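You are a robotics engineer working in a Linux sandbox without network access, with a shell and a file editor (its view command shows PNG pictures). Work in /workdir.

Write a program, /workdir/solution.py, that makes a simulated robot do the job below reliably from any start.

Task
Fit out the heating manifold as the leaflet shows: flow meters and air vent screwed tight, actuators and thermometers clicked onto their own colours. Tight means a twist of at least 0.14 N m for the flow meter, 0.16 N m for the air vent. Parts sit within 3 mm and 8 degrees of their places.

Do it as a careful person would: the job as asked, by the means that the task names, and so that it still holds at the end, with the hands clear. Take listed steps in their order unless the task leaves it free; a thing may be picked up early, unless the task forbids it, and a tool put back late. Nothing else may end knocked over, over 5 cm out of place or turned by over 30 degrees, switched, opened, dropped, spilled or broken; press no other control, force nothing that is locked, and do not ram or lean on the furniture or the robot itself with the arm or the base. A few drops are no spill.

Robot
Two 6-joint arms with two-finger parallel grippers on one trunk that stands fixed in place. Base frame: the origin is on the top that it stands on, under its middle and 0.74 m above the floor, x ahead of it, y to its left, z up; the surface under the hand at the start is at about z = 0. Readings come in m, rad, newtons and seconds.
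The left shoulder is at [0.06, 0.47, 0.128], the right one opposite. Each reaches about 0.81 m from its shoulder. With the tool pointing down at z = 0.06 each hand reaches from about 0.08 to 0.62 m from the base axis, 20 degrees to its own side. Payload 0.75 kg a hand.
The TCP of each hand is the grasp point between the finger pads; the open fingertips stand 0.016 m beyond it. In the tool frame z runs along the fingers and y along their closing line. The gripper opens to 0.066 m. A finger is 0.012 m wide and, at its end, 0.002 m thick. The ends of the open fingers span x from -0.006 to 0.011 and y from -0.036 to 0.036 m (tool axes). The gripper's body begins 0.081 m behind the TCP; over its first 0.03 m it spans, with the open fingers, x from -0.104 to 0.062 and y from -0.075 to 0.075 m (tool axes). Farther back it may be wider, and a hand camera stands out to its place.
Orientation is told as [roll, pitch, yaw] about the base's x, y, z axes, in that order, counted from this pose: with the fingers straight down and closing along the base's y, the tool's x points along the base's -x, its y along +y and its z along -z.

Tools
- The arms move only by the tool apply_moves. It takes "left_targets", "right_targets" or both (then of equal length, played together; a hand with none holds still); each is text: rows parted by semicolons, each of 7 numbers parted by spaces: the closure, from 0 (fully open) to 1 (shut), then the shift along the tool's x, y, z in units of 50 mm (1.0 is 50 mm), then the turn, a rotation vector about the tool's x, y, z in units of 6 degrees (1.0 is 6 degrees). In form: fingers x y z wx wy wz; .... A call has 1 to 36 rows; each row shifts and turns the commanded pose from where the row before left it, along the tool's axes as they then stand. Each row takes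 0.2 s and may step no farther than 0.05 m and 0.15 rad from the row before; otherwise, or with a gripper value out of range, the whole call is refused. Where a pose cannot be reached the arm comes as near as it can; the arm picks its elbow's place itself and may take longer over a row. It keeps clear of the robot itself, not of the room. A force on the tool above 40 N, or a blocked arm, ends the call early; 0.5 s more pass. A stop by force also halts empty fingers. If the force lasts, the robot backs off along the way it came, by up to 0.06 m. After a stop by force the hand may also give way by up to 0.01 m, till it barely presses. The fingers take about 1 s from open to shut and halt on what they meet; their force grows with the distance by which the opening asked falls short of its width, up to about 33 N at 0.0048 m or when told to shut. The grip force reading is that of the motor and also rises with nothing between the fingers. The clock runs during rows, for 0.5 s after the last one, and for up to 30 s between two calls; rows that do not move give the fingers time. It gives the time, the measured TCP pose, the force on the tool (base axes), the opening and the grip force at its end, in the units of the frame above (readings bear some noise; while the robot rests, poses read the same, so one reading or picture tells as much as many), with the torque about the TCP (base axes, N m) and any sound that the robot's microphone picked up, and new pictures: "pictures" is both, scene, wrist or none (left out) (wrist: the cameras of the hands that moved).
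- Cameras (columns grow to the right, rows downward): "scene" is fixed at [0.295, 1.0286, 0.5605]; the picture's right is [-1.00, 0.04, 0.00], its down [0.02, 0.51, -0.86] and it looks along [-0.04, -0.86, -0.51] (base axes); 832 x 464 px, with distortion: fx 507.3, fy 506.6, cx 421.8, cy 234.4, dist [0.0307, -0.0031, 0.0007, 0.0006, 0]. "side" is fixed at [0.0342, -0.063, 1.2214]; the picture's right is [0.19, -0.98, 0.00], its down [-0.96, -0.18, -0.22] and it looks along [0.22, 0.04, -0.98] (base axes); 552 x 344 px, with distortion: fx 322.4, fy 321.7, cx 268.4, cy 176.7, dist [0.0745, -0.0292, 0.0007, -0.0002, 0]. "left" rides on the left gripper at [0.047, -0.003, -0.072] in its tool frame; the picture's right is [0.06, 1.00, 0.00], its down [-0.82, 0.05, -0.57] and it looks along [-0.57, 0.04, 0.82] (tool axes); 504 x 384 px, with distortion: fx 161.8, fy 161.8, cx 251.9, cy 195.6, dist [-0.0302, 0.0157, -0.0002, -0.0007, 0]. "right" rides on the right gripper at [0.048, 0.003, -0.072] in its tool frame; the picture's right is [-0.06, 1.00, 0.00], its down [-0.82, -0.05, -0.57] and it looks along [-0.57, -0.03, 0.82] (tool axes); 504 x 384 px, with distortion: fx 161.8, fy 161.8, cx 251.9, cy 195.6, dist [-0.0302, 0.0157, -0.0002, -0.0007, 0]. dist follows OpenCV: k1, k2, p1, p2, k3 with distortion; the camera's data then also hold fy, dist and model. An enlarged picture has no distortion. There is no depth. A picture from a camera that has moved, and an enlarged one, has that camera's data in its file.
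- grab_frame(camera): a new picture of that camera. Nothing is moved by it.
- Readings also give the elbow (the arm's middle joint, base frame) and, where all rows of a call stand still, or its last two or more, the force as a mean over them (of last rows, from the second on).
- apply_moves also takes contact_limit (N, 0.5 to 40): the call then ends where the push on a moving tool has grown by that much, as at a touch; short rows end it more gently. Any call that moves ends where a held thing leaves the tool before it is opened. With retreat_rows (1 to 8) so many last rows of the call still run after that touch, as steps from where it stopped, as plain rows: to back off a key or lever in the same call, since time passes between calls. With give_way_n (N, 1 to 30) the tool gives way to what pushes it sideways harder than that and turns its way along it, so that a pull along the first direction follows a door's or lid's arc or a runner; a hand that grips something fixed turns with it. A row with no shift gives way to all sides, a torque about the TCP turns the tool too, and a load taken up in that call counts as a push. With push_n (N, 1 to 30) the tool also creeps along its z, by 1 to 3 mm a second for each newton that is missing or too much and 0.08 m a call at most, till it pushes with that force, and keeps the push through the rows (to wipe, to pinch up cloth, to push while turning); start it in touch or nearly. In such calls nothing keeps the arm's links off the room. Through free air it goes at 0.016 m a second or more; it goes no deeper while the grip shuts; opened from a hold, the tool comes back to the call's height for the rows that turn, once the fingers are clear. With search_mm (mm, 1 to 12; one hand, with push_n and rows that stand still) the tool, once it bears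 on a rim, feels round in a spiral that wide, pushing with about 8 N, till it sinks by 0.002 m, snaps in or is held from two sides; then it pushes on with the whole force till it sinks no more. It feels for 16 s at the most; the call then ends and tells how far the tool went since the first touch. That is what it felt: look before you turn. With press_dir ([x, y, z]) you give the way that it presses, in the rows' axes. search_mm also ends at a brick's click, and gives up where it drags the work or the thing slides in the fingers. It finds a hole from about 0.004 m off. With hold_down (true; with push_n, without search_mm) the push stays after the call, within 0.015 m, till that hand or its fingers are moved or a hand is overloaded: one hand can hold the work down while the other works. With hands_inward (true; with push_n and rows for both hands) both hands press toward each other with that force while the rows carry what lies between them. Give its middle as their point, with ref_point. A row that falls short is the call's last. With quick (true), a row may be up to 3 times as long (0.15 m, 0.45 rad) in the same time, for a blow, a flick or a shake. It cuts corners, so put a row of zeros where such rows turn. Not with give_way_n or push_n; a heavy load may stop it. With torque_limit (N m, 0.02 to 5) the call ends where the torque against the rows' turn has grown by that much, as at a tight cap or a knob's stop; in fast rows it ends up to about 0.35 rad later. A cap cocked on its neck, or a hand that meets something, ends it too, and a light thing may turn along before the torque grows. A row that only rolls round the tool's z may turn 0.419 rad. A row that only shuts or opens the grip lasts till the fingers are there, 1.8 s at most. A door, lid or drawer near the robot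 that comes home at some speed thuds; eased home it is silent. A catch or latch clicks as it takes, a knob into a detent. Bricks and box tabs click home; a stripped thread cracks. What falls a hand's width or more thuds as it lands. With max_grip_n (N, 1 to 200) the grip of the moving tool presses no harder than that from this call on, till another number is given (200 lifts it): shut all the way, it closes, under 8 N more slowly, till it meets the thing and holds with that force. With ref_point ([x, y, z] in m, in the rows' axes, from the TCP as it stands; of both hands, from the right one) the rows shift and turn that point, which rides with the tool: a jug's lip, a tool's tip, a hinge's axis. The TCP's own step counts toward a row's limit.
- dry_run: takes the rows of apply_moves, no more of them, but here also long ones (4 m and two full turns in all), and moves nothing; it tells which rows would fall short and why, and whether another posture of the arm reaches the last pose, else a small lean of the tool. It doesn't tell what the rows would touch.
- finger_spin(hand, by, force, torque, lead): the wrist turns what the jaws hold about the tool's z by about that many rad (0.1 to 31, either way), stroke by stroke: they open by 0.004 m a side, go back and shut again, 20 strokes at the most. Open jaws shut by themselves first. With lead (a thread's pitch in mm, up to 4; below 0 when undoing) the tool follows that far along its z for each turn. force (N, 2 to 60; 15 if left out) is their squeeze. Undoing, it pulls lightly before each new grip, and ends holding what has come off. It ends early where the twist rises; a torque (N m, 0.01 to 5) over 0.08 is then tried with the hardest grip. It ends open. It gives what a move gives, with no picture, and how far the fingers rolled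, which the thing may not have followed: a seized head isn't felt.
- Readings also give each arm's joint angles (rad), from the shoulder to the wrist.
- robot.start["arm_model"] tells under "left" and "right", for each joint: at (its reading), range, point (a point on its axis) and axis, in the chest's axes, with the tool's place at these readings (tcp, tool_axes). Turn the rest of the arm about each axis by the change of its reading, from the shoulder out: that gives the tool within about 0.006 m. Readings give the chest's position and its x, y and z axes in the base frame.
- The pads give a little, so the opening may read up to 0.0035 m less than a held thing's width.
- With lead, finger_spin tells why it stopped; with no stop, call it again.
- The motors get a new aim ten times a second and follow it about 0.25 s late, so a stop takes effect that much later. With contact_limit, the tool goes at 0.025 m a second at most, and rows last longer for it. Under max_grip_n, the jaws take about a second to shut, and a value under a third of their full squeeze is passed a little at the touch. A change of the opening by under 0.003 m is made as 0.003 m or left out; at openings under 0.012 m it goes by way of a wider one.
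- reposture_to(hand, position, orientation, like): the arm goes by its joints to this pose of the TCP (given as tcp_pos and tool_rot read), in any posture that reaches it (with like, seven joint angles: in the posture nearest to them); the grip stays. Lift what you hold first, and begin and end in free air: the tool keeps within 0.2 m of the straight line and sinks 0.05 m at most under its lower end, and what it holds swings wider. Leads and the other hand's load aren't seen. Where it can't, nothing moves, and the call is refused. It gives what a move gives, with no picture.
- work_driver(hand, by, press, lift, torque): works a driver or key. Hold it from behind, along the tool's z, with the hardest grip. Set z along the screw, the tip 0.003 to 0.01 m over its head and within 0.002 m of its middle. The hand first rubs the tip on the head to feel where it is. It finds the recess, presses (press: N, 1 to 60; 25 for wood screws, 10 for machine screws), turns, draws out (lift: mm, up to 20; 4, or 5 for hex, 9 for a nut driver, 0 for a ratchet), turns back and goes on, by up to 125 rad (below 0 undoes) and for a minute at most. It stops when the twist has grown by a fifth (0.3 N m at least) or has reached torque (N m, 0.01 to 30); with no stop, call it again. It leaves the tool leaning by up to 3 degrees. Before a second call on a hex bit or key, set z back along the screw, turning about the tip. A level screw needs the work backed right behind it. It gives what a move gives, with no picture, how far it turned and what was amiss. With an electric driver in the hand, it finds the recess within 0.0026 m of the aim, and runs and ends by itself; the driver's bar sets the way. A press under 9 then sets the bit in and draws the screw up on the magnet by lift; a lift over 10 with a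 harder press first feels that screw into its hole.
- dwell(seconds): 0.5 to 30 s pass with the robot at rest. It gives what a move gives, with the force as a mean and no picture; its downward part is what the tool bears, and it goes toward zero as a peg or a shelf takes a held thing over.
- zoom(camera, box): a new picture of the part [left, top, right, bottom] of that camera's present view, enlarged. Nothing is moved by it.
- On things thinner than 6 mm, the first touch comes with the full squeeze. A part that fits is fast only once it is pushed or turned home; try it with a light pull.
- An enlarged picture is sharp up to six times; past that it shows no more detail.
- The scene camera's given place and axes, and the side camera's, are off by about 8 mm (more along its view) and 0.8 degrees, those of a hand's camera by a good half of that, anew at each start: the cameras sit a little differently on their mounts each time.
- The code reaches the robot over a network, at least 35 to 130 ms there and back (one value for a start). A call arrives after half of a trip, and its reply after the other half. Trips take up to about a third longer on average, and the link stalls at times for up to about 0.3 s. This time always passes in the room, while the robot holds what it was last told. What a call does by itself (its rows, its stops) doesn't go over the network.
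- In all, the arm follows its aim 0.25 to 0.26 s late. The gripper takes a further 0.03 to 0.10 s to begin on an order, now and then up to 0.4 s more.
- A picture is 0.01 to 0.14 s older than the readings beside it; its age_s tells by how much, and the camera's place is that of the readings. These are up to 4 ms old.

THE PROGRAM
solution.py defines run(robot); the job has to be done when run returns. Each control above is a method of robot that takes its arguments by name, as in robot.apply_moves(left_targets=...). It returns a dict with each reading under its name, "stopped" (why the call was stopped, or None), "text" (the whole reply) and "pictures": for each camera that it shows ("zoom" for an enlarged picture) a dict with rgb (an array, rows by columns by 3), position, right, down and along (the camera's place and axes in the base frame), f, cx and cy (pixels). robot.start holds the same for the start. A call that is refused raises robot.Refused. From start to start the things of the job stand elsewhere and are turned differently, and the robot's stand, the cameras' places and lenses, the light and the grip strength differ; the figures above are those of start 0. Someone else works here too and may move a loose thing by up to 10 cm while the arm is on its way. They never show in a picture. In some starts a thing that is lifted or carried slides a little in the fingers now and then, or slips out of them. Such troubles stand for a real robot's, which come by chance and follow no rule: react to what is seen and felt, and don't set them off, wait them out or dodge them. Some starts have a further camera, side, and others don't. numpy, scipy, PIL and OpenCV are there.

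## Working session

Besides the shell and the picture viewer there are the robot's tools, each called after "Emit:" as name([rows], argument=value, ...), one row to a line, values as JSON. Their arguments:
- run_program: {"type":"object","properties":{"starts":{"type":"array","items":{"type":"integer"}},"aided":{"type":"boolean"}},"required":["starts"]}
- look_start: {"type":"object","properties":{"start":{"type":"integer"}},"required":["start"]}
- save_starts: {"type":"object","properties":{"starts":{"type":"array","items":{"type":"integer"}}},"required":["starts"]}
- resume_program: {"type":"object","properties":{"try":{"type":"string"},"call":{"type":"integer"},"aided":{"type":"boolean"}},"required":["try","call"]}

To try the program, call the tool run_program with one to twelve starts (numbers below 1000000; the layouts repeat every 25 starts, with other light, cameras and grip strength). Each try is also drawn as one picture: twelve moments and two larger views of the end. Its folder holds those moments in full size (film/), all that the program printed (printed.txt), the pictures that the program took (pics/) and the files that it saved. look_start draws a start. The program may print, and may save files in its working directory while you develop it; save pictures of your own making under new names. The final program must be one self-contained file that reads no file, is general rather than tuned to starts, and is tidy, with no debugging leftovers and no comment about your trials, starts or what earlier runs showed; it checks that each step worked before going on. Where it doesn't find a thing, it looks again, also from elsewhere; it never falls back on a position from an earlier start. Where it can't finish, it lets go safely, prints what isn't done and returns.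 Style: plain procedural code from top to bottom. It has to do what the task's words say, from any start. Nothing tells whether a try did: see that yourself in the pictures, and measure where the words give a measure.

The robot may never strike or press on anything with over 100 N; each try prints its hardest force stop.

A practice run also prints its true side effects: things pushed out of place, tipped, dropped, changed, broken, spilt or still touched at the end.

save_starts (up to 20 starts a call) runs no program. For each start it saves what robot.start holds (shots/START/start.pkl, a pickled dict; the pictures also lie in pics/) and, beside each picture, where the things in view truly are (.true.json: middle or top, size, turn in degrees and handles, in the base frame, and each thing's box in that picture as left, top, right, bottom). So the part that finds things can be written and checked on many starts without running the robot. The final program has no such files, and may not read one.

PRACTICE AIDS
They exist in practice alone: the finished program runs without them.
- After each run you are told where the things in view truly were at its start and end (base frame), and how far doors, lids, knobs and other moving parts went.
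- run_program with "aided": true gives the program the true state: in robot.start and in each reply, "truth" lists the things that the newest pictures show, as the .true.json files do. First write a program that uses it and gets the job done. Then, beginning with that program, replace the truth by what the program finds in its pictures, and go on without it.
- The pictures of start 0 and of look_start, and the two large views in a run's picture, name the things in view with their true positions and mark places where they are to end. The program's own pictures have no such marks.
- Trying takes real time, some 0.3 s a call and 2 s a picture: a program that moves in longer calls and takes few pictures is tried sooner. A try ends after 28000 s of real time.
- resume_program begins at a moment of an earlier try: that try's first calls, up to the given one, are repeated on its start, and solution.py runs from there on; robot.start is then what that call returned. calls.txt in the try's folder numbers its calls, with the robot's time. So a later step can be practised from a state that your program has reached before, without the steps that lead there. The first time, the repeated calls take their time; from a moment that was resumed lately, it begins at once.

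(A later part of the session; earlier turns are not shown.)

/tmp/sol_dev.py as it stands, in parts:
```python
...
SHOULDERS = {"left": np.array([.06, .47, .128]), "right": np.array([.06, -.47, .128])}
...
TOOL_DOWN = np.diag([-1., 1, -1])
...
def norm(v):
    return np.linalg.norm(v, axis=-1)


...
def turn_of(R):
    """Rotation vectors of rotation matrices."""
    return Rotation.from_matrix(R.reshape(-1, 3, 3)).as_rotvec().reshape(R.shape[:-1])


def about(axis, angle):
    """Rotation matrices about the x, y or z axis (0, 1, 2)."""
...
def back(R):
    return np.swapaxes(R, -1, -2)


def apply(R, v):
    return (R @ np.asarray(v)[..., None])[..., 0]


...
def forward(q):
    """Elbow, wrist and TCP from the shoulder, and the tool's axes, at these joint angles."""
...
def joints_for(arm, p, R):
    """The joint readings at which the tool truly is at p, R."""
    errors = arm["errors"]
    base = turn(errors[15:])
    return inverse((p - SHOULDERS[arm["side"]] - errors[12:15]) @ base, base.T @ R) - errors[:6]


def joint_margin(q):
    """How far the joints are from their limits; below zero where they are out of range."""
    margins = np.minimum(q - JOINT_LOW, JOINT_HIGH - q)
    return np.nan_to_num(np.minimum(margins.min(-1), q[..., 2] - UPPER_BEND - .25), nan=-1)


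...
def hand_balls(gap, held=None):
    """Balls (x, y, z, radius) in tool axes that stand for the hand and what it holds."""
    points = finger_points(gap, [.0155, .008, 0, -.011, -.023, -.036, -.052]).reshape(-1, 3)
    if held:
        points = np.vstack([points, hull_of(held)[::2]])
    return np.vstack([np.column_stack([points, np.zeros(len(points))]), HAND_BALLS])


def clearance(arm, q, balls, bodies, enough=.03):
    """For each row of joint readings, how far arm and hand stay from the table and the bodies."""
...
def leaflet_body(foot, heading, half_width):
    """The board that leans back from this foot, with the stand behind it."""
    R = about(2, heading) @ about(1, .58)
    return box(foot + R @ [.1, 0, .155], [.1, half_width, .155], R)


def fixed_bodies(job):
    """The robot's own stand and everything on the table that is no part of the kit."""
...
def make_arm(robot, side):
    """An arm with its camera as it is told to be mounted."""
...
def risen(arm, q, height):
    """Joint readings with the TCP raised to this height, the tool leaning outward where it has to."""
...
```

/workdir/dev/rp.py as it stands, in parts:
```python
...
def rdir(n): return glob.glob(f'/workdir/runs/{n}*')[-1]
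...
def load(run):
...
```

```bash
cd /workdir && cat src/d_see.py src/e_calib.py; cat sm lg rx; cat dev/build.py
```

```text
# ---------------------------------------------------------------- seeing

def project(view, points):
    local = (points - view["p"]) @ view["R"]
    return local[..., :2] / np.maximum(local[..., 2:], 1e-3) * view["f"] + view["centre"]


def look(arm, points, margin):
    """An enlarged picture of the hand camera that shows these points and a margin round them."""
    lens = arm["lens"]
    p, R = camera_pose(arm)
    pixels = project(dict(lens, p=p, R=R), np.vstack([points + margin * side for side in (*R.T[:2], *-R.T[:2])]))
    low, high = (np.clip(corner, 0, lens["size"]) for corner in (pixels.min(0), pixels.max(0)))
    size = lens["size"] * max(((high - low) / lens["size"]).max(), .2)
    corner = np.clip((low + high - size) / 2, 0, lens["size"] - size)
    reply = arm["robot"].zoom(camera=arm["side"], box=[int(value) for value in (*corner, *(corner + size))])
    arm["clicks"] += clicked(reply)
    picture = reply["pictures"]["zoom"]
    rgb = picture["rgb"]
    p, R = camera_pose(arm)
    view = dict(p=p, R=R, f=picture["f"], centre=np.array([picture["cx"], picture["cy"]]), rgb=rgb, q=arm["q"],
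                lab=cv2.cvtColor(cv2.GaussianBlur(np.float32(rgb) / 255, (0, 0), .9), cv2.COLOR_RGB2Lab))
    p, R = tool_pose(arm)
    view["masked"] = np.zeros(rgb.shape[:2], np.uint8)
    for heights in ([.0165, 0, -.035], [-.035, -.052, -.062]):
        for finger in finger_points(arm["gap"] - .001, heights):
            paint_hull(view, view["masked"], p + finger @ R.T, 1)
    view["masked"] = cv2.dilate(view["masked"], np.ones((5, 5), np.uint8))
    keep_view(arm, view)  #dbg
    return view


def paint_hull(view, image, points, value):
    pixels = np.int32(np.clip(project(view, points), -9000, 9000))
    cv2.fillConvexPoly(image, cv2.convexHull(pixels), value)


def sample(image, pixels):
    """The image's values at these pixels, read between the pixels' centres."""
    pixels = np.float32(pixels)
    return cv2.remap(image, pixels[..., 0], pixels[..., 1], cv2.INTER_LINEAR, borderMode=cv2.BORDER_REPLICATE)


def hidden(shape, points, eye):
    """Which points the shape hides from the eye, all in the shape's axes."""
    rays = unit(eye - points)
    centre = UP * (shape["low"] + shape["high"]) / 2
    nearest = ((centre - points) * rays).sum(1)
    half = np.sqrt(np.maximum(shape["radius"] ** 2 + (shape["high"] - centre[2]) ** 2 - norm(centre - points) ** 2 + nearest ** 2, 0))
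    probes = points[:, None] + (np.maximum(nearest + half, 0)[:, None] * np.linspace(0, 1, 36) ** 1.3)[..., None] * rays[:, None]
    rows = np.clip(((probes[..., 2] - shape["low"]) * 4000 + 4.5).astype(int), 0, len(shape["opaque"]) - 1)
    columns = np.minimum((np.hypot(probes[..., 0], probes[..., 1]) * 4000 + .5).astype(int), 99)
    return shape["opaque"][rows, columns].any(1)


def outline(shape, eye, spacing):
    """The edges that the eye sees, in the shape's axes: rows of point, direction, and whether it is a thin line."""
    off_axis, bearing = np.hypot(eye[0], eye[1]), np.arctan2(eye[1], eye[0])
    looks, normals, rows = shape["looks"], shape["normals"], []

    def ring_angles(r):
        count = max(8, int(2 * np.pi * r / spacing))
        return (np.arange(count) + .5) * 2 * np.pi / count

    def add(r, z, angles, around, outward, upward, thin=0):
        c, s = np.cos(angles + bearing), np.sin(angles + bearing)
        rows.append(np.column_stack(np.broadcast_arrays(r * c, r * s, z, outward * c - around * s, outward * s + around * c, upward, thin)))

    for i, (r, z) in enumerate(shape["corners"]):
        if r > 0 and looks[i] and looks[i - 1]:
            angles = ring_angles(r)
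            before, after = (n[0] * (off_axis * np.cos(angles) - r) + n[1] * (eye[2] - z) > 0 for n in (normals[i - 1], normals[i]))
            sharp = looks[i] != looks[i - 1] or normals[i] @ normals[i - 1] < .5
            convex = normals[i - 1] @ shape["steps"][i] < 0
            add(r, z, angles[(before & after & sharp) | ((before ^ after) & convex)], 1, 0, 0)
        step = shape["steps"][i]
        if normals[i, 0] > .2 and looks[i] and norm(step) > .0012:
            cosine = (r - normals[i, 1] * (eye[2] - z) / normals[i, 0]) / max(off_axis, 1e-6)
            count = max(1, int(norm(step) / spacing))
            shares = (np.arange(count) + .5) / count
            for sign in (1, -1) if abs(cosine) < 1 else ():
                add(r + shares * step[0], z + shares * step[1], sign * np.arccos(cosine), 0, *unit(step))
    for r, z in shape["lines"]:
        add(r, z, ring_angles(r), 1, 0, 0, 1)
    rows = np.vstack(rows)
    return rows[~hidden(shape, rows[:, :3], eye)]


def in_sight(view, thing):
    pixel, depth = project(view, middle(thing)), (middle(thing) - view["p"]) @ view["R"][:, 2]
    return depth > .03 and (abs(pixel - np.array(view["rgb"].shape[1::-1]) / 2) < np.array(view["rgb"].shape[1::-1]) / 2 + .03 * view["f"] / depth).all()


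def depth_map(view, things):
    """How far the nearest of the things is at each pixel; the fingers hide all."""
    depths = np.full(view["masked"].shape, 9, np.float32)
    for thing in sorted(things, key=lambda thing: -norm(middle(thing) - view["p"])):
        if in_sight(view, thing):
            paint_hull(view, depths, hull_of(thing), float(norm(middle(thing) - view["p"])))
    return np.where(view["masked"], np.float32(0), depths)


def edges_of(view, things, depths):
    """The visible edges of the things: points, directions, thin-line marks, and whose they are."""
    found = [np.zeros((0, 8))]
    for index, thing in enumerate(things):
        if in_sight(view, thing):
            R, distance = frame_of(thing["axis"]), norm(middle(thing) - view["p"])
            rows = outline(SHAPES[thing["name"]], (view["p"] - thing["foot"]) @ R, max(.0007, 4 * distance / view["f"]))
            rows = rows[rows[:, 2] >= thing.get("sunk", -1)]
            points = thing["foot"] + rows[:, :3] @ R.T
            pixels = np.round(project(view, points)).astype(int)
            seen = (pixels > 3).all(1) & (pixels < np.subtract(depths.shape[::-1], 4)).all(1)
            seen[seen] = depths[pixels[seen, 1], pixels[seen, 0]] > distance - .006
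            found.append(np.column_stack([points, rows[:, 3:6] @ R.T, rows[:, 6], np.full(len(rows), index)])[seen])
    found = np.vstack(found)
    return found[:, :3], found[:, 3:6], found[:, 6] > 0, found[:, 7].astype(int)


def match_edges(view, points, directions, thin, reach):
    """For each expected edge its normal in the picture, how far along it the true edge lies, and how clear that is."""
    pixels = project(view, points)
    along = unit(project(view, points + directions * 1e-4) - pixels)
    normals = along[:, ::-1] * [-1, 1]
    offsets = np.arange(-int(2.5 * reach) - 4, int(2.5 * reach) + 5)
    across = sum(sample(view["lab"], (pixels + side * along)[:, None] + offsets[:, None] * normals[:, None]) for side in (-1.5, 0, 1.5)) / 3
    light = across[..., 0]
    ridge = np.minimum(light[:, 4:], light[:, :-4]) / 2 + (light[:, 4:] + light[:, :-4]) / 4 - light[:, 2:-2]
    contrast = np.where(thin[:, None], np.maximum(ridge, 0) * 1.5, norm(across[:, 3:-1] - across[:, 1:-3]))
    before, here, after = contrast[:, :-2], contrast[:, 1:-1], contrast[:, 2:]
    merit = ((here >= before) & (here > after)) * here / (here + 12) * np.exp(-.5 * (offsets[3:-3] / reach) ** 2)
    best = np.arange(len(points)), merit.argmax(1)
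    before, here, after = before[best], here[best], after[best]
    misses = offsets[3:-3][best[1]] + np.clip(.5 * (before - after) / np.minimum(before - 2 * here + after, -1e-6), -.5, .5)
    return normals, misses, (merit[best] > 0) * here ** 2 / (here ** 2 + 25)


def fit(view, things, pivot, spread, reach, others=(), axes=np.eye(3), rounds=9):
    """Shifts the things, and turns them about the pivot, till their outlines meet the picture's edges.

    spread tells how far they may be off: shifts along and turns about the axes. Returns the moved things, the motion,
    its information matrix, the number of edge points, and the share of them that is met, in all and by the weakest thing.
    """
    scale = np.kron(np.eye(2), axes) / np.array(spread)
    prior, motion = scale @ scale.T, np.zeros(6)
    result = dict(things=things, motion=motion, information=prior, quality=0., points=0, seen=0, weakest=0.)
    around = depth_map(view, others)
    for k in range(rounds):
        R = turn(motion[3:])
        now = [moved(thing, pivot + motion[:3] - R @ pivot, R) for thing in things]
        points, directions, thin, owners = edges_of(view, now, np.minimum(around, depth_map(view, now)) if len(now) > 1 else around)
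        if len(points) < 12:
            return dict(result, quality=0.)
        local = (points - view["p"]) @ view["R"]
        width = max(1.3, reach * view["f"] / np.median(local[:, 2]) * .65 ** k)
        normals, misses, clear = match_edges(view, points, directions, thin, width)
        slope = np.column_stack([normals, -(normals * local[:, :2]).sum(1) / local[:, 2]]) * view["f"] / local[:, 2:] @ view["R"].T
        J = np.hstack([slope, np.cross(points - pivot - motion[:3], slope)])
        weights = clear / (1 + (misses / (.6 * width)) ** 2) / width ** 2
        information = J.T @ (J * weights[:, None])
        motion = motion + np.linalg.solve(information + prior, J.T @ (misses * weights) - prior @ motion)
        R = turn(motion[3:])
        met = clear * (abs(misses) < 1.3)
        result = dict(things=[moved(thing, pivot + motion[:3] - R @ pivot, R) for thing in things], motion=motion,
                      information=information, quality=met.mean(), points=len(points), seen=(np.bincount(owners) > 8).sum(),
                      weakest=((np.bincount(owners, met) + 4) / (np.bincount(owners) + 4)).min())
    return result


def tones_of(job, view):
    """The picture's colours as log ratios, counted from the table's wood."""
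    light = np.log(np.float32(cv2.GaussianBlur(view["rgb"], (0, 0), .6)) + 12)
    tones = np.stack([light[..., 0] - light[..., 1], light[..., 1] - light[..., 2], light[..., 1]], -1)
    some = tones[::4, ::4].reshape(-1, 3)
    wood = some[(some[:, 0] > .05) & (some[:, 0] < .5) & (some[:, 1] > .17) & (some[:, 1] < .7) & (some[:, 2] > 4.3)]
    if len(wood) > 1000:
        job["wood"] = np.median(wood, 0)
    return tones - np.float32(job["wood"])


def likeness(tones):
    """For each look, from -1 to 1, how much each colour is like it rather than like wood."""
    odds = {look: sum(np.exp(-.5 * (((tones - np.float32(tone[:3])) / np.float32(tone[3:])) ** 2).sum(-1)) for tone in kinds)
            for look, kinds in TONES.items()}
    wood = odds.pop("wood") * 3 + .02
    alike = {look: np.float32(2 * value / (value + wood) - 1) for look, value in odds.items()}
    return dict(alike, wood=np.float32(2 * (wood - .02) / (wood + np.max(list(odds.values()), 0)) - 1))


CELL = .002


def plan_view(job, view, centre, half, level):
    """The picture laid flat on a level plane round the centre, as maps of likeness. Unseen cells are zero."""
    count = 2 * int(half / CELL) + 1
    steps = (np.arange(2 * count) - count + .5) * CELL / 2
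    points = np.stack([*np.meshgrid(centre[0] + steps, centre[1] + steps), np.full((2 * count,) * 2, level)], -1)
    pixels = project(view, points)
    seen = (pixels > 0).all(-1) & (pixels < view["rgb"].shape[1::-1]).all(-1) & (unit(view["p"] - points)[..., 2] > .5)
    seen &= sample(view["masked"], pixels) == 0

    def shrink(image):
        return cv2.resize(np.float32(image), (count, count), interpolation=cv2.INTER_AREA)

    seen = shrink(seen) > .99
    maps = {look: shrink(value) * seen for look, value in likeness(sample(tones_of(job, view), pixels)).items()}
    return dict(maps=maps, seen=seen, corner=centre[:2] - count // 2 * CELL, level=level, eye=view["p"])


def viewpoints(job, arm, target, distance, steep=.6):
    """Clear joint readings from which the hand camera looks at the target, past the fingers and from above."""
    lean, bearing, roll = grid([0, .3, .6, .9], np.arange(8) * np.pi / 4, np.arange(12) * np.pi / 6)
    R = (about(2, bearing) @ about(1, lean) @ about(2, roll - bearing) @ TOOL_DOWN)[(lean > 0) | (bearing == 0)]
    sight = unit(np.array([-.2, 0, 1]))
    R = R[(R @ sight)[:, 2] < -np.cos(steep)]
    q = joints_for(arm, target - R @ (arm["mount"][0] + sight * distance), R)
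    q = q[joint_margin(q) > .03]
    return q[clearance(arm, q, hand_balls(FULL_GAP, arm["held"]), obstacles(job)) > .025]


def effort(arm, q):
    """How far the arm has to move to these joint readings."""
    return (abs(q - arm["q"]) * [1, 1, 1, .5, .5, .3]).sum(-1)


def view_from_above(job, arm, target, distance, margin, tried):
    """Takes a picture of the target from a place with a free line of sight, unlike the places already tried."""
    q = np.vstack([viewpoints(job, arm, target, distance * share, .85) for share in (1, 1.25)])
    if not len(q):
        return None
    eyes = camera_pose(arm, q)[0]
    rays = target + unit(eyes - target)[:, None] * np.arange(.03, .15, .015)[:, None]
    free = np.min([distance_to(body, rays).min(1) for body in fixed_bodies(job) if body["centre"][2] > .03], 0)
    cost = .25 * effort(arm, q) + 2 * angle_between(eyes - target, UP) + 4 * norm(eyes - target) - 60 * np.minimum(free, .015)
    cost += sum(1.5 * np.exp(-(norm(eyes - eye) / .08) ** 2) for eye in tried)
    tried.append(eyes[cost.argmin()])
    take_turn(job, arm)
    travel(job, arm, q[cost.argmin()])
    return look(arm, target, margin)


def nearer_arm(job, point):
    return job["arms"][int(point[1] < 0)]


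# ---------------------------------------------------------------- calibrating on the manifold

def guess_ports(job, view, centre, reach, headings):
    """The likeliest places of the ports near the centre, by the colours of their tops."""
    half, loose = 85, 6
    plan = plan_view(job, view, centre, reach + half * CELL, PORT_LEVEL)
    off = np.hypot(*np.mgrid[-12:13, -12:13]) * CELL
    kernel = np.float32((off < .014) - .45 * (abs(off - .021) < .004))
    tops = {look: cv2.filter2D(np.maximum(plan["maps"][look], 0), -1, kernel) for look in ("brass", "red", "blue")}
    strain = (np.mgrid[-loose:loose + 1, -loose:loose + 1] ** 2).sum(0) * .8
    nearby = {look: grey_dilation(top, structure=-strain) for look, top in tops.items()}
    span, layouts, scores = len(plan["seen"]) - 2 * half, [], []
    for heading in headings:
        layouts.append([(SHAPES[port["name"]]["looks"][-2], *np.round(port["foot"][1::-1] / CELL + half).astype(int))
                        for port in ports_at(np.zeros(3), about(2, heading))])
        scores.append(sum(nearby[look][i:i + span, j:j + span] for look, i, j in layouts[-1]))
    scores = np.array(scores)
    for _ in range(3):
        k, row, column = np.unravel_index(scores.argmax(), scores.shape)
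        scores[:, max(row - 8, 0):row + 9, max(column - 8, 0):column + 9] = -np.inf
        ports = ports_at(np.append(plan["corner"] + np.add([column, row], half) * CELL, PORT_LEVEL), about(2, headings[k]))
        spots, weights = [], []
        for look, i, j in layouts[k]:
            window = tops[look][row + i - loose:row + i + loose + 1, column + j - loose:column + j + loose + 1] - strain / 2
            di, dj = np.unravel_index(window.argmax(), window.shape)
            spots.append(np.append(plan["corner"] + np.array([column + j + dj - loose, row + i + di - loose]) * CELL, PORT_LEVEL))
            weights.append([np.clip(window.max() / 60 - .4, 0, .6)])
        from_eye, pixels = np.array([port["foot"] for port in ports]) - view["p"], project(view, np.array(spots))

        def misfit(motion):
            now = project(view, view["p"] + motion[:3] + from_eye @ turn(motion[3:]).T)
            return np.concatenate([((now - pixels) * weights).ravel(), motion[:3] / .02, motion[3:] / .07])

        motion = least_squares(misfit, np.zeros(6), x_scale=.01, loss="cauchy").x
        R = turn(motion[3:])
        yield [moved(port, view["p"] + motion[:3] - R @ view["p"], R) for port in ports]


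def pose_of(ports):
    """The manifold's pose from its ports."""
    spots, plain = (np.array([port["foot"] for port in some[:8]]) for some in (ports, ports_at(np.zeros(3), np.eye(3))))
    return spots.mean(0), Rotation.align_vectors(spots - spots.mean(0), plain)[0].as_matrix()


def calibrate(job):
    """Solves for the manifold's place and both arms' errors from all sightings, and drops a sighting that disagrees."""
    arms = [arm for arm in job["arms"] if arm["sightings"]]
    tables = [[np.array(column) for column in zip(*arm["sightings"])] for arm in arms]

    def misses(values):
        centre, heading = values[:3], about(2, values[3])
        for arm, errors, (q, spots, axes, weights) in zip(arms, values[4:].reshape(-1, 18), tables):
            p, R = camera_pose(arm, q, errors)
            yield apply(weights, np.hstack([(p - centre) @ heading - spots, turn_of(heading.T @ R @ back(axes))]))

    def misfit(values):
        return np.concatenate([np.vstack(list(misses(values))).ravel(), (values[2:] - expected) / spread[2:]])

    spread = np.concatenate([[.1, .1, .004, .5], *[ERROR_SPREAD] * len(arms)])
    expected = np.append(PORT_LEVEL, np.zeros(len(spread) - 3))
    values = np.concatenate([job["manifold"][0], turn_of(job["manifold"][1])[2:], *[arm["errors"] for arm in arms]])
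    values = least_squares(misfit, values, x_scale=spread, loss="soft_l1", f_scale=2).x
    job["manifold"] = job["first seen"] = values[:3], about(2, values[3])
    for arm, errors, rows in zip(arms, values[4:].reshape(-1, 18), list(misses(values))):
        arm["errors"] = errors
        arm["res"] = norm(rows)  #dbg
        if len(rows) > 3 and norm(rows).max() > 10:
            del arm["sightings"][norm(rows).argmax()]
            return calibrate(job)


def note_sighting(job, arm, view, found):
    """Notes where the camera was in the manifold's axes, and how well that is known, and calibrates anew."""
    p, R = pose_of(found["things"])
    spread = np.linalg.inv(found["information"] / 4 + np.eye(6)) + np.diag(np.repeat([.0003, .0015], 3) ** 2)
    weights = np.linalg.cholesky(np.linalg.inv(spread)).T @ np.kron(np.eye(2), R)
    arm["sightings"].append([view["q"], (view["p"] - p) @ R, R.T @ view["R"], weights])
    job["manifold"] = job["manifold"] or (p, about(2, turn_of(R)[2]))
    calibrate(job)


def seek_ports(job, arm, reach, swing, fewest):
    """Takes a wide picture and looks for the manifold's ports this far from where they are thought to be."""
    centre, R = job["manifold"] or (np.array([.3, 0, PORT_LEVEL]), np.eye(3))
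    view = look(arm, np.array([port["foot"] for port in ports_at(centre, R)]), reach)
    for ports in guess_ports(job, view, centre, reach, turn_of(R)[2] + np.radians(np.arange(-swing, swing + 1, 3))):
        for slack in (.004, .002):
            found = fit(view, ports, view["p"], [.03] * 3 + [.08] * 3, slack, rounds=7)
            ports = found["things"]
        note("seek", arm["side"], found["quality"], found["weakest"], found["points"], found["seen"], (pose_of(ports)[0] - centre) * 1000); show(view, ports, "seek")  #dbg
        if found["quality"] > .7 and found["weakest"] > .4 and found["seen"] >= fewest:
            return view, found
    return view, None


def ring_votes(job, view, seats):
    """For each seat, how much of its ring shows each of the actuators' colours."""
    angles = np.arange(48) * np.pi / 24
    ring = np.column_stack([.016 * np.cos(angles), .016 * np.sin(angles), np.full(48, -.0135)])
    pixels = project(view, np.array([seat["foot"] + ring for seat in seats]))
    facing = np.array([ring[:, :2] @ (view["p"] - seat["foot"])[:2] > 0 for seat in seats])
    seen = facing & (pixels > 0).all(-1) & (pixels < view["rgb"].shape[1::-1]).all(-1) & (sample(view["masked"], pixels) == 0)
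    alike = likeness(sample(tones_of(job, view), pixels))
    return np.column_stack([(np.maximum(alike[colour], 0) * seen).sum(1) for colour in ACTUATOR_COLOURS])


def calibrate_on_manifold(job, arm):
    """Looks at the manifold from postures that differ as much as they can."""
    take_turn(job, arm)
    tried = []
    while len(arm["sightings"]) < 9:
        if len(tried) == 24:
            raise Trouble("the manifold is not seen well enough")
        centre = job["manifold"][0] if job["manifold"] else np.array([.3, 0, PORT_LEVEL])
        if len(arm["sightings"]) > 1:
            q = np.vstack([viewpoints(job, arm, centre + SHOULDERS[arm["side"]] * [0, .1, 0], distance, .7) for distance in (.17, .23)])
            merit = np.min([norm((q - other) * [2, 2, 2, 1.5, 1.5, .6]) for other in tried], 0) - .1 * effort(arm, q)
        else:
            q = np.vstack([viewpoints(job, arm, centre, distance, .6) for distance in (.27, .33)])
            merit = abs(camera_pose(arm, q)[1][:, 1, 0]) - .05 * effort(arm, q) - sum(2 * (norm(q - other) < .5) for other in tried)
        tried.append(q[merit.argmax()])
        travel(job, arm, tried[-1])
        search = (.03, 6, 7) if len(arm["sightings"]) > 1 else (.08, 15, 10) if job["manifold"] else (.2, 24, 10)
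        view, found = seek_ports(job, arm, *search)
        if found:
            note_sighting(job, arm, view, found)
            job["rings"] += ring_votes(job, view, found["things"][4:8])


#!/usr/bin/env python3
# summary of runs: one token per action, mishaps spelled out
import sys,glob,re
for pat in sys.argv[1:]:
  for d in sorted(glob.glob('/workdir/runs/'+pat+'*')):
    L=open(d+'/out.txt').read().splitlines(); out=[]; last=None; cur=''
    steps=[l for l in L if '=====' in l]
    taps=sum(' above ' in l for l in L); stag=sum('staging' in l for l in L); press=sum('push 6 0' in l for l in L)
    tw=[np for np in (re.findall(r'[-\d.]+',l.split('twists')[1]) for l in L if 'twists' in l)]
    print(d.split('/')[-1], 'prep',steps[0].split(' t ')[1].split()[0] if steps else None,'acts',len(steps),'taps',taps,'staging',stag,'twists',' '.join(t[-1] for t in tw),'|',L[-1][:50])
    for l in steps:
        m=re.match(r'(\[\d+\]) ===== (.*) t ([\d.]+) (.+)',l)
        if m: print('    ',m[1],m[2],':',m[4][:110])
    for l in L:
        if '   >' in l and 'torque grew' not in l and 'heard: snap' not in l: print('    ',re.sub(r'; the commanded.*| +>|apply_moves \{\}','',l)[:130])
#!/bin/sh
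# lg RUN [from call] [to call] [width]
d=$(ls -d /workdir/runs/$1* | tail -1)
awk -v a=${2:-0} -v b=${3:-99999} '{ if (match($0,/^\[[0-9]+\]/)) n=substr($0,2,RLENGTH-2)+0; if (n>=a && n<=b) print }' $d/out.txt | grep -v -E "${X:-saved|settle}" | sed -E 's/ sd \[.*//; s/; the commanded pose.*//; s/  +/ /g; s/\[ /[/g' | cut -c1-${4:-150}
#!/bin/sh
# runs a script inside the replay namespace
PYTHONPATH=/workdir/dev:$PYTHONPATH exec python3 -c "
import sys
exec(open('/workdir/dev/rp.py').read())
sys.argv=sys.argv[1:]
exec(compile(open(sys.argv[0]).read(),sys.argv[0],'exec'))" "$@"
"""build.py [final | experiment file]: joins src/*.py into solution.py"""
import sys, glob
text=''.join(open(f).read() for f in sorted(glob.glob('/workdir/src/*.py')))
if sys.argv[1:]==['final']:
    text=''.join(l for l in text.splitlines(True) if '#dbg' not in l).rstrip()+'\n'
else:
    for f in sys.argv[1:]: text+='\n'+open(f).read()
    text+=open('/workdir/dev/spy.py').read()
open('/workdir/solution.py','w').write(text)
```

```bash
cd /workdir && ./sm 028 | cut -c1-190; cat dev/spy.py; cat dev/rp.py
```

```text
028_start0 prep 211.300 acts 35 taps 26 staging 2 twists 0.32 0.27 0.27 0.32 0.33 | [876] real s 1828.231 cpu 111.184
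     [330] collar 1 : the manifold is not where it was
     [475] valve insert 4 : the part has moved
     [762] yellow actuator 6 : the part has moved
028_start1 prep 186.500 acts 39 taps 21 staging 4 twists 0.28 0.27 0.26 0.35 0.28 | [889] real s 1722.812 cpu 117.849
     [484] air vent 8 : the air vent is not seen on its port
     [628] valve insert 7 : the part has shifted too far in the fingers
     [643] valve insert 7 : the part is not seen where it was
028_start3 prep 219.600 acts 41 taps 18 staging 4 twists 0.34 0.31 0.39 0.35 0.39 | [783] real s 1376.859 cpu 116.727
     [586] valve insert 7 : the part has moved
     [711] orange actuator 7 : the part is not in the fingers as it should be
     [722] orange actuator 7 : the part is not in the fingers as it should be
     [733] orange actuator 7 : the part is not in the fingers as it should be
     [744] orange actuator 7 : the part is not in the fingers as it should be
     [755] orange actuator 7 : the part is not in the fingers as it should be
     [766] orange actuator 7 : the part is not in the fingers as it should be
     [777] orange actuator 7 : the part is not in the fingers as it should be
     [622]  stopped in row 3 (right hand): the force on the tool passed its limit at 40 N (the readings are from after the stop)
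     [707]  right hand out of reach, approached as far as the arm can: row 2 (row 2: the arm would meet the robot's body; short by 0.00
     [708]  right hand out of reach, approached as far as the arm can: row 1 (row 1: the arm would meet the robot's body; short by 0.01
     [709]  right hand out of reach, approached as far as the arm can: row 1 (row 1: the arm would meet the robot's body; short by 0.01
     [710]  right hand out of reach, approached as far as the arm can: row 1 (row 1: the arm would meet the robot's body; short by 0.01
     [719]  right hand out of reach, approached as far as the arm can: row 1 (row 1: the arm would meet the robot's body; short by 0.01
     [720]  right hand out of reach, approached as far as the arm can: row 1 (row 1: the arm would meet the robot's body; short by 0.01
     [721]  right hand out of reach, approached as far as the arm can: row 1 (row 1: the arm would meet the robot's body; short by 0.00
     [729]  right hand out of reach, approached as far as the arm can: row 3 (row 3: the arm would meet the robot's body; short by 0.01
     [730]  right hand out of reach, approached as far as the arm can: row 1 (row 1: the arm would meet the robot's body; short by 0.01
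     [731]  right hand out of reach, approached as far as the arm can: row 1 (row 1: the arm would meet the robot's body; short by 0.01
     [732]  right hand out of reach, approached as far as the arm can: row 1 (row 1: the arm would meet the robot's body; short by 0.01
     [740]  right hand out of reach, approached as far as the arm can: row 3 (row 3: the arm would meet the robot's body; short by 0.01
     [741]  right hand out of reach, approached as far as the arm can: row 1 (row 1: the arm would meet the robot's body; short by 0.01
     [742]  right hand out of reach, approached as far as the arm can: row 1 (row 1: the arm would meet the robot's body; short by 0.01
     [743]  right hand out of reach, approached as far as the arm can: row 1 (row 1: the arm would meet the robot's body; short by 0.01
     [751]  right hand out of reach, approached as far as the arm can: row 3 (row 3: the arm would meet the robot's body; short by 0.00
     [752]  right hand out of reach, approached as far as the arm can: row 1 (row 1: the arm would meet the robot's body; short by 0.01
     [753]  right hand out of reach, approached as far as the arm can: row 1 (row 1: the arm would meet the robot's body; short by 0.01
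     [754]  right hand out of reach, approached as far as the arm can: row 1 (row 1: the arm would meet the robot's body; short by 0.01
     [762]  right hand out of reach, approached as far as the arm can: row 3 (row 3: the arm would meet the robot's body; short by 0.01
     [763]  right hand out of reach, approached as far as the arm can: row 1 (row 1: the arm would meet the robot's body; short by 0.01
     [764]  right hand out of reach, approached as far as the arm can: row 1 (row 1: the arm would meet the robot's body; short by 0.01
     [765]  right hand out of reach, approached as far as the arm can: row 1 (row 1: the arm would meet the robot's body; short by 0.01
     [773]  right hand out of reach, approached as far as the arm can: row 3 (row 3: the arm would meet the robot's body; short by 0.01
     [774]  right hand out of reach, approached as far as the arm can: row 1 (row 1: the arm would meet the robot's body; short by 0.01
     [775]  right hand out of reach, approached as far as the arm can: row 1 (row 1: the arm would meet the robot's body; short by 0.01
     [776]  right hand out of reach, approached as far as the arm can: row 1 (row 1: the arm would meet the robot's body; short by 0.01


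# ======== dev harness (not in the final file)
import pickle as _pk, time as _tm, os as _os
np.set_printoptions(precision=2, suppress=True, linewidth=220)
_D = dict(n=0, t0=_tm.time(), out=None, shown=0, views=0, dir='.')
def note(*a):
    if _D['out'] is None: _D['out'] = open(_D['dir'] + '/out.txt', 'w')
    print(f"[{_D['n']}]", *[f'{x:.3f}' if isinstance(x, (float, np.floating)) else x for x in a], file=_D['out'], flush=True)
def show(view, things, tag, others=()):
    img = cv2.resize(view['rgb'][..., ::-1], None, fx=2, fy=2, interpolation=cv2.INTER_CUBIC)
    for c in cv2.findContours(view['masked'], cv2.RETR_LIST, cv2.CHAIN_APPROX_SIMPLE)[0]: cv2.polylines(img, [c * 2], True, (255, 0, 255), 1)
    for u in project(view, edges_of(view, things, depth_map(view, list(things) + list(others)))[0]): cv2.circle(img, tuple(np.round(((u + .5) * 2 - .5) * 8).astype(int)), 8, (0, 255, 0), -1, cv2.LINE_AA, 3)
    _os.makedirs(_D['dir'] + '/dbg', exist_ok=True); cv2.imwrite(f"{_D['dir']}/dbg/{_D['n']:04d}_{_D['shown'] % 100:02d}{tag.replace(' ', '_')}.jpg", img); _D['shown'] += 1
def keep_view(arm, view):
    view['n'] = _D['n']
    with open(_D['dir'] + '/views.pkl', 'ab') as f: _pk.dump(dict({k: v for k, v in view.items() if k not in ('rgb', 'lab', 'masked')}, side=arm['side'], gap=arm['gap'], errors=arm['errors'], held=arm['held']), f)
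def save_job(job, name):
    j = dict(job, arms=[{k: v for k, v in a.items() if k not in ('robot', 'reply')} for a in job['arms']]); j.pop('robot', None)
    _pk.dump(j, open(f"{_D['dir']}/job_{name}.pkl", 'wb')); note('saved', name)
def load_job(robot, path):
    job = _pk.load(open(path, 'rb'))
    for a in job['arms']:
        a['robot'] = robot; a.setdefault('pressing', False); take_readings(a, robot.start)
    return job
class Spy:
    def __init__(s, robot):
        s.r = robot; s.start = robot.start; s.Refused = robot.Refused; s.f = open('calls.pkl', 'wb'); _pk.dump(('start', {}, robot.start), s.f); s.f.flush()
    def __getattr__(s, name):
        def call(**k):
            r = getattr(s.r, name)(**k); _D['n'] += 1; _D['truth'] = r.get('truth', _D.get('truth'))
            d = dict(r, pictures={c: dict(p, rgb=cv2.imencode('.png', p['rgb'], [16, 1])[1]) for c, p in r.get('pictures', {}).items()})
            _pk.dump((name, k, d), s.f); s.f.flush()
            extra = [l for l in r.get('text','').split('\n') if not l.startswith(('left_', 'right_', 'time_s', 'chest', 'left joints', 'right joints', 'stops so far')) and l.strip()]
            if name != 'zoom' and (extra or r.get('stopped')): note('   >', name, {a: b for a, b in k.items() if 'targets' not in a}, ' | '.join(extra)[:400])
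            return r
        return call
_run = run
def run(robot):
    try: _run(Spy(robot) if type(robot).__name__ != 'Replay' else robot)
    finally: note('real s', _tm.time() - _D['t0'], 'cpu', _tm.process_time())
def state(arm, goal=None, tag=''):
    r = arm['reply']; s = arm['side']; p, R = tool_pose(arm); pa = tool_pose(arm, arm['aim'])[0]
    f = moved(arm['held'], p, R) if arm['held'] else None
    note(tag, 'foot-goal' if f else 'tcp-goal', ((f['foot'] if f else p) - goal['foot']) * 1000, 'tilt', np.degrees((f['axis'] if f else -R[:, 2])[:2]), 'aim-tcp', (pa - p) * 1000, 'F', np.array(r.get(s + '_mean force', r[s + '_contact_force'])), 'M', np.array(r[s + '_moment']), 'gap', arm['gap'] * 1000, 't', r['time_s'])
def peek(arm, point, tag, things=(), margin=.04):
    v = look(arm, np.array(point), margin); show(v, list(things), tag); return v
def scene_peek(robot, point, tag, half=45):
    c = robot.grab_frame(camera='scene')['pictures']['scene'] if 'scene' not in _D else _D['scene']; _D['scene'] = c
    d = np.array(point) - c['position']; u = np.array([d @ c['right'], d @ c['down']]) / (d @ c['along']) * c['f'] + [c['cx'], c['cy']]
    im = robot.zoom(camera='scene', box=[int(u[0] - half * 1.8), int(u[1] - half), int(u[0] + half * 1.8), int(u[1] + half)])['pictures']['zoom']['rgb']
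    _os.makedirs('dbg', exist_ok=True); cv2.imwrite(f"dbg/{_D['n']:04d}_scene_{tag}.jpg", im[..., ::-1])
def st(arm, goal, thing=None):
    f = moved(thing or arm['held'], *tool_pose(arm)); r = arm['reply']; s = arm['side']
    return ','.join(f'{x:.1f}' for x in (f['foot'] - goal['foot']) * 1000) + f" t{np.degrees(angle_between(f['axis'], goal['axis'])):.1f} Fz{r.get(s + '_mean force', r[s + '_contact_force'])[2]:.0f}"
import sys, glob, pickle; sys.path[:0]=['/workdir/dev']
from mont import mont
_t=''.join(open(f).read() for f in sorted(glob.glob('/workdir/src/*.py')))
if 'def run(' not in _t: _t+='\ndef run(robot): pass\n'
open('/tmp/sol_dev.py','w').write(_t+open('/workdir/dev/spy.py').read())
exec(compile(open('/tmp/sol_dev.py').read(),'/tmp/sol_dev.py','exec'))
_D['dir']='/tmp/rp'; _os.makedirs('/tmp/rp',exist_ok=True); D=_D
def stream(path):
    f=open(path,'rb')
    while True:
        try: yield pickle.load(f)
        except EOFError: return
def rdir(n): return glob.glob(f'/workdir/runs/{n}*')[-1]
def dec(p): return dict(p,rgb=cv2.imdecode(p['rgb'],1)) if p['rgb'].ndim<3 else p
def load(run):
    run=rdir(run); calls=list(stream(run+'/calls.pkl')); views={v['n']:v for v in stream(run+'/views.pkl')}
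    class R0: start=calls[0][2]
    def view(n,errors=None):
        v=views[n]; arm=make_arm(R0,v['side']) if 'pictures' in R0.start and v['side'] in R0.start['pictures'] else dict(pickle.load(open(glob.glob(run+'/job_*.pkl')[0],'rb'))['arms'][v['side']=='right'])
        arm.update(q=v['q'],gap=v['gap'],errors=v['errors'] if errors is None else errors[v['side']],held=v['held'])
        class R1:
            def zoom(**k): return dict(pictures=dict(zoom=dec(calls[n][2]['pictures']['zoom'])))
        arm['robot']=R1; D['n']=n; return arm,look(arm,np.zeros(3),.1)
    return calls,views,view
class Replay:
    """feeds logged replies to the program, whatever it asks"""
    def __init__(s,run): s.calls=list(stream(rdir(run)+'/calls.pkl')); s.start=s.calls[0][2]; s.Refused=ValueError; D['n']=0
    def __getattr__(s,name):
        def call(**k):
            D['n']+=1; nm,kk,r=s.calls[D['n']]; assert nm==name,(D['n'],nm,name)
            return dict(r,pictures={c:dec(p) for c,p in r['pictures'].items()})
        return call
def keep_view(arm,view): view['n']=D['n']
def dbg(pattern,cols=3,w=600,run=None):
    fs=sorted(sum([glob.glob((rdir(run) if run else '/tmp/rp')+'/dbg/'+p) for p in pattern.split()],[])); mont(fs,cols,w=w,labels=[f.split('/')[-1][:-4] for f in fs])
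import time, os
def dataset(r):
    calls,views,view=load(r); job=pickle.load(open(rdir(r)+'/job_cal2.pkl','rb')); err={a['side']:a['errors'] for a in job['arms']}
    ns=[int(l.split()[-1]) for l in open(rdir(r)+'/out.txt') if 'survey' in l]
    job['furniture']=[]
    return job,calls,lambda n: view(n,err),ns,views
def ortho(view,o,u,v,w,h,res=.001):
    a,b=np.meshgrid(np.arange(w)*res,np.arange(h)*res); P=np.array(o)+a[...,None]*np.array(u)+b[...,None]*np.array(v)
    px=np.float32(project(view,P)); return cv2.remap(view['rgb'][...,::-1].copy(),px[...,0],px[...,1],cv2.INTER_CUBIC)
SETS=['011_start6']+['012_start%d'%k for k in (1,2,3,5,7)]
```

```bash
cd /workdir && X="saved" ./lg 028_start3 700 712 220; cat > /tmp/t.py <<'E'
calls,views,view=load('028_start3')
for n in (707,710):
    r=calls[n][2]; print(r['text'][:900] if n==710 else ''); 
    q=np.delete(r['right_joint angles'],2); print(q, r['right_tcp_pos'], r['right_tool_rot'])
    e,w,p,R=forward(q); S=SHOULDERS['right']
    B=hand_balls(.053); P=S+p+B[:,:3]@R.T
    d=np.hypot(*(P-S)[:,:2].T)-B[:,3]; k=np.argsort(d)[:4]; print('near base',d[k]*1000,B[k]*1000,P[k]*1000)
    d=np.hypot(*(P)[:,:2].T)-B[:,3]; k=np.argsort(d)[:2]; print('near trunk',d[k]*1000,B[k]*1000,P[k]*1000)
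    print('elbow',(S+e)*1000,'wrist',(S+w)*1000)
E
./rx /tmp/t.py
```

```text
[700] > apply_moves {} heard: snap
[700] push 8 2 -0.9,-0.8,-1.5 t0.4 Fz18
[704] home 0.781 330 [-1.29 -0.49 0.02 1.25 2.2 -7.01]
[704] inspect yellow actuator 0.698 298 [-0.03 0.16 -0.01] [-0.2 -0.54]
[704] ===== orange actuator 7 t 1349.200 
[704] plan orange actuator [-9. 1.57] mount [-1. 2.] pick [-1. 2.]
[704] -> 1.570 right [131.67 -320.36 19.37] direct 0.039 [31.44 0. 28. ] -60.000
[706] again orange actuator 1.319 [0.86 188. 0.84 0.8 0.64] [0.01 0.37 0.68]
[707] > apply_moves {} right hand out of reach, approached as far as the arm can: row 2 (row 2: the arm would meet the robot's body; short by 0.008 m and 0.0 rad)
[707] settle [0.65 1.56 25.01]
[708] > apply_moves {} right hand out of reach, approached as far as the arm can: row 1 (row 1: the arm would meet the robot's body; short by 0.011 m and 0.0 rad)
[708] settle [0.65 1.56 47.01]
[709] > apply_moves {} right hand out of reach, approached as far as the arm can: row 1 (row 1: the arm would meet the robot's body; short by 0.012 m and 0.0 rad)
[709] settle [0.65 1.56 47.01]
[710] > apply_moves {} right hand out of reach, approached as far as the arm can: row 1 (row 1: the arm would meet the robot's body; short by 0.011 m and 0.0 rad)
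[710] settle [0.65 1.56 47.01]
[711] gripped 0.000 25.700 [12.04 -24.75 62.53] [-0.86 -0.01 -0.51] [31.44 0. 28. ]
[711] ===== orange actuator 7 t 1361.800 the part is not in the fingers as it should be

[ 0.28 -0.29  2.63  0.65  1.32 -0.07] [0.1379, -0.3257, 0.0788] [0.576, 0.526, 0.175]
near base [101.23 102.31 109.06 109.49] [[  8.   -56.   -95.    22.  ]
 [ 27.   -53.   -52.     0.  ]
 [ 50.     0.   -83.    16.  ]
 [ 18.53 -50.65 -36.     0.  ]] [[ 172.56 -419.85  125.44]
 [ 134.84 -400.23  105.18]
 [ 137.45 -371.81  164.2 ]
 [ 134.19 -389.48   90.44]]
near trunk [321.29 322.35] [[ 8.   28.   15.5   0.  ]
 [ 2.75 28.   15.5   0.  ]] [[ 126.46 -295.36   84.92]
 [ 130.93 -294.56   82.29]]
elbow [  32.4  -477.97  432.5 ] wrist [ 239.49 -418.19  223.83]
time_s: 1360.0
left_tcp_pos: [0.2583, 0.4703, 0.3441]
left_tool_rot: [-0.003, -0.096, 0.0]
left_contact_force: [-1.2, -0.3, 0.0]
left_moment: [0.04, -0.16, 0.04]
left_finger_gap: 0.0443
left_gripper_force: 0.1
left_joint angles: [-0.005, -0.508, 0.0, 1.655, 0.003, 1.901, -0.003]
left_elbow: [-0.034, 0.47, 0.4191]
right_tcp_pos: [0.1379, -0.3257, 0.0788]
right_tool_rot: [0.576, 0.526, 0.175]
right_contact_force: [1.6, -1.3, 4.7]
right_moment: [-0.03, 0.2, 0.17]
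right_finger_gap: 0.0527
right_gripper_force: 0.0
right_joint angles: [0.281, -0.29, 0.0, 2.63, 0.649, 1.323, -0.073]
right_elbow: [0.033, -0.4779, 0.4328]
right hand out of reach, approached as far as the arm can: row 1 (row 1: the arm would meet the robot's body; short by 0.011 m and 0.0 rad)
right joints allow a turn about the tool's z of: [0.349, 0.0]
chest position: [0.0001, 0.0, 0.1281]
chest axes: [[1.0, 0.0, 0.0], [0.0, 1.0
[ 0.28 -0.29  2.63  0.65  1.32 -0.07] [0.1379, -0.3257, 0.0788] [0.576, 0.526, 0.175]
near base [101.23 102.31 109.06 109.49] [[  8.   -56.   -95.    22.  ]
 [ 27.   -53.   -52.     0.  ]
 [ 50.     0.   -83.    16.  ]
 [ 18.53 -50.65 -36.     0.  ]] [[ 172.56 -419.85  125.44]
 [ 134.84 -400.23  105.18]
 [ 137.45 -371.81  164.2 ]
 [ 134.19 -389.48   90.44]]
near trunk [321.29 322.35] [[ 8.   28.   15.5   0.  ]
 [ 2.75 28.   15.5   0.  ]] [[ 126.46 -295.36   84.92]
 [ 130.93 -294.56   82.29]]
elbow [  32.4  -477.97  432.5 ] wrist [ 239.49 -418.19  223.83]
```

```bash
cd /workdir && cat > dev/x7.py <<'E'
def run(robot):
    rng=np.random.default_rng(0); out=[]
    job={"arms":[make_arm(robot,s) for s in SHOULDERS],"manifold":None,"leaflet":leaflet_body(np.array([.9,0,0]),0,.45),"parts":[],"surveyed":True}
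    for k in range(420):
        arm=job["arms"][0 if k%4==0 else 1]; sg=np.sign(SHOULDERS[arm["side"]][1])
        while True:
            p=np.array([rng.uniform(-.0,.3),sg*rng.uniform(-.05,.7),rng.uniform(.01,.06)])
            if norm((p-SHOULDERS[arm["side"]])[:2])>.27 and norm(p[:2])>.22: continue
            b=rng.uniform(0,6.28); R=about(2,b)@about(1,rng.uniform(0,1.1))@about(2,rng.uniform(0,6.28))@TOOL_DOWN
            q=joints_for(arm,p,R)
            if joint_margin(q)>.03 and clearance(arm,q[None],hand_balls(.05),fixed_bodies(job))[0]>0: break
        top=risen(arm,q,.25)
        way=np.vstack([np.linspace(arm["q"],top,6),np.linspace(top,q,4)[1:]])
        P,Rs=forward(way)[2:]
        leg=np.hstack([apply(back(Rs[:-1]),P[1:]-P[:-1]),turn_of(back(Rs[:-1])@Rs[1:])])
        rows=np.column_stack([np.zeros(len(leg)),leg/np.repeat([.05,np.radians(6)],3)])
        text="; ".join(" ".join(f"{v:.5f}" for v in r) for r in rows)
        try: t=robot.r.dry_run(**{arm["side"]+"_targets":text})["text"]
        except robot.Refused as e: t="REF "+str(e)
        out.append((arm["side"],q,t))
    _pk.dump(out,open('dry.pkl','wb'))
E
python3 dev/build.py dev/x7.py
```

```text
(no output)
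```

Emit:
run_program(starts=[3])

```text
start 3: the program ran to its end; ended at 49 s after 420 calls; force stops 0; side effects: none; picture: runs/029_start3/film.png
truly, at the start (base frame, m): locking collar middle [0.397, 0.201, 0.007], turned -55.0 degrees; locking collar middle [0.481, 0.036, 0.007], turned -73.0 degrees; locking collar middle [0.396, -0.106, 0.007], turned -178.0 degrees; locking collar middle [0.411, 0.016, 0.007], turned -96.0 degrees; valve insert middle [0.412, -0.383, 0.016], turned 90.0 degrees; valve insert middle [0.38, -0.609, 0.016], turned 136.0 degrees; valve insert middle [0.498, -0.577, 0.016], turned -125.0 degrees; valve insert middle [0.369, -0.4, 0.016], turned -118.0 degrees; yellow actuator middle [0.316, -0.49, 0.02], turned -32.0 degrees; blue actuator middle [0.237, -0.696, 0.02], turned -93.0 degrees; green actuator middle [0.406, -0.323, 0.02], turned -82.0 degrees; orange actuator middle [0.123, -0.32, 0.02], turned -5.0 degrees; flow meter middle [0.147, 0.281, 0.011], turned -5.0 degrees; flow meter middle [0.222, 0.357, 0.011], turned 141.0 degrees; flow meter middle [0.373, 0.358, 0.011], turned 39.0 degrees; flow meter middle [0.045, -0.091, 0.011], turned -62.0 degrees
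truly, at the end (base frame, m): locking collar middle [0.397, 0.201, 0.007], turned -55.0 degrees; locking collar middle [0.481, 0.036, 0.007], turned -73.0 degrees; locking collar middle [0.396, -0.106, 0.007], turned -178.0 degrees; locking collar middle [0.411, 0.016, 0.007], turned -96.0 degrees; valve insert middle [0.412, -0.383, 0.016], turned 90.0 degrees; valve insert middle [0.38, -0.609, 0.016], turned 136.0 degrees; valve insert middle [0.498, -0.577, 0.016], turned -125.0 degrees; valve insert middle [0.369, -0.4, 0.016], turned -118.0 degrees; yellow actuator middle [0.316, -0.49, 0.02], turned -32.0 degrees; blue actuator middle [0.237, -0.696, 0.02], turned -93.0 degrees; green actuator middle [0.406, -0.323, 0.02], turned -82.0 degrees; orange actuator middle [0.123, -0.32, 0.02], turned -5.0 degrees; flow meter middle [0.147, 0.281, 0.011], turned -5.0 degrees; flow meter middle [0.222, 0.357, 0.011], turned 141.0 degrees; flow meter middle [0.373, 0.358, 0.011], turned 39.0 degrees; flow meter middle [0.045, -0.091, 0.011], turned -62.0 degrees
```

```bash
cd /workdir && cat > /tmp/t.py <<'E'
import collections,re
o=pickle.load(open(rdir('029')+'/dry.pkl','rb'))
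c=collections.Counter(re.sub(r'[-\d.]+','#',t)[:150] for s,q,t in o)
for k,v in c.most_common(8): print(v,k)
rows=[]
for s,q,t in o:
    bad='body' in t
    e,w,p,R=forward(q); S=SHOULDERS[s]
    B=hand_balls(.05); P=S+p+B[:,:3]@R.T
    seg=S+w+(p-w)*np.linspace(0,1,11)[:,None]
    rows.append((bad,(np.hypot(*(P-S)[:,:2].T)-B[:,3]).min(),np.hypot(*(seg-S)[:,:2].T).min(),(np.hypot(*P[:,:2].T)-B[:,3]).min(),np.hypot(*seg[:,:2].T).min(),*(S+p)))
rows=np.array(rows); np.save('/tmp/dry.npy',rows)
img=np.full((700,1400,3),255,np.uint8)
for r,(s,q,t) in zip(rows,o):
    e,w,p,R=forward(q); S=SHOULDERS[s]; f=lambda P:(int(700-P[1]*1000),int(500-P[0]*1200))
    col=(0,0,255) if r[0] else (0,160,0)
    cv2.circle(img,f(S+p),3,col,-1); 
    if r[0]: cv2.line(img,f(S+p),f(S+p+(w-p)*.5),col,1)
for S in SHOULDERS.values(): cv2.circle(img,f(S),6,(0,0,0),2)
cv2.circle(img,f(np.zeros(3)),6,(0,0,0),2)
cv2.imwrite('/tmp/a.png',img[:560])
E
./rx /tmp/t.py
```

```text
371 every row is in reach
32 right hand would fall short: row # (row #: the arm would meet the robot's body; short by # m and # rad; no clear posture reaches the last pose from he
15 left hand would fall short: row # (row #: the arm would meet the robot's body; short by # m and # rad; no clear posture reaches the last pose from her
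1 right hand would fall short: row # (row #: the arm would meet the robot's body; short by # m and # rad; another posture of the arm reaches the last po
1 left hand would fall short: row #, # (row #: the arm would meet the robot's body; short by # m and # rad; no clear posture reaches the last pose from 
```

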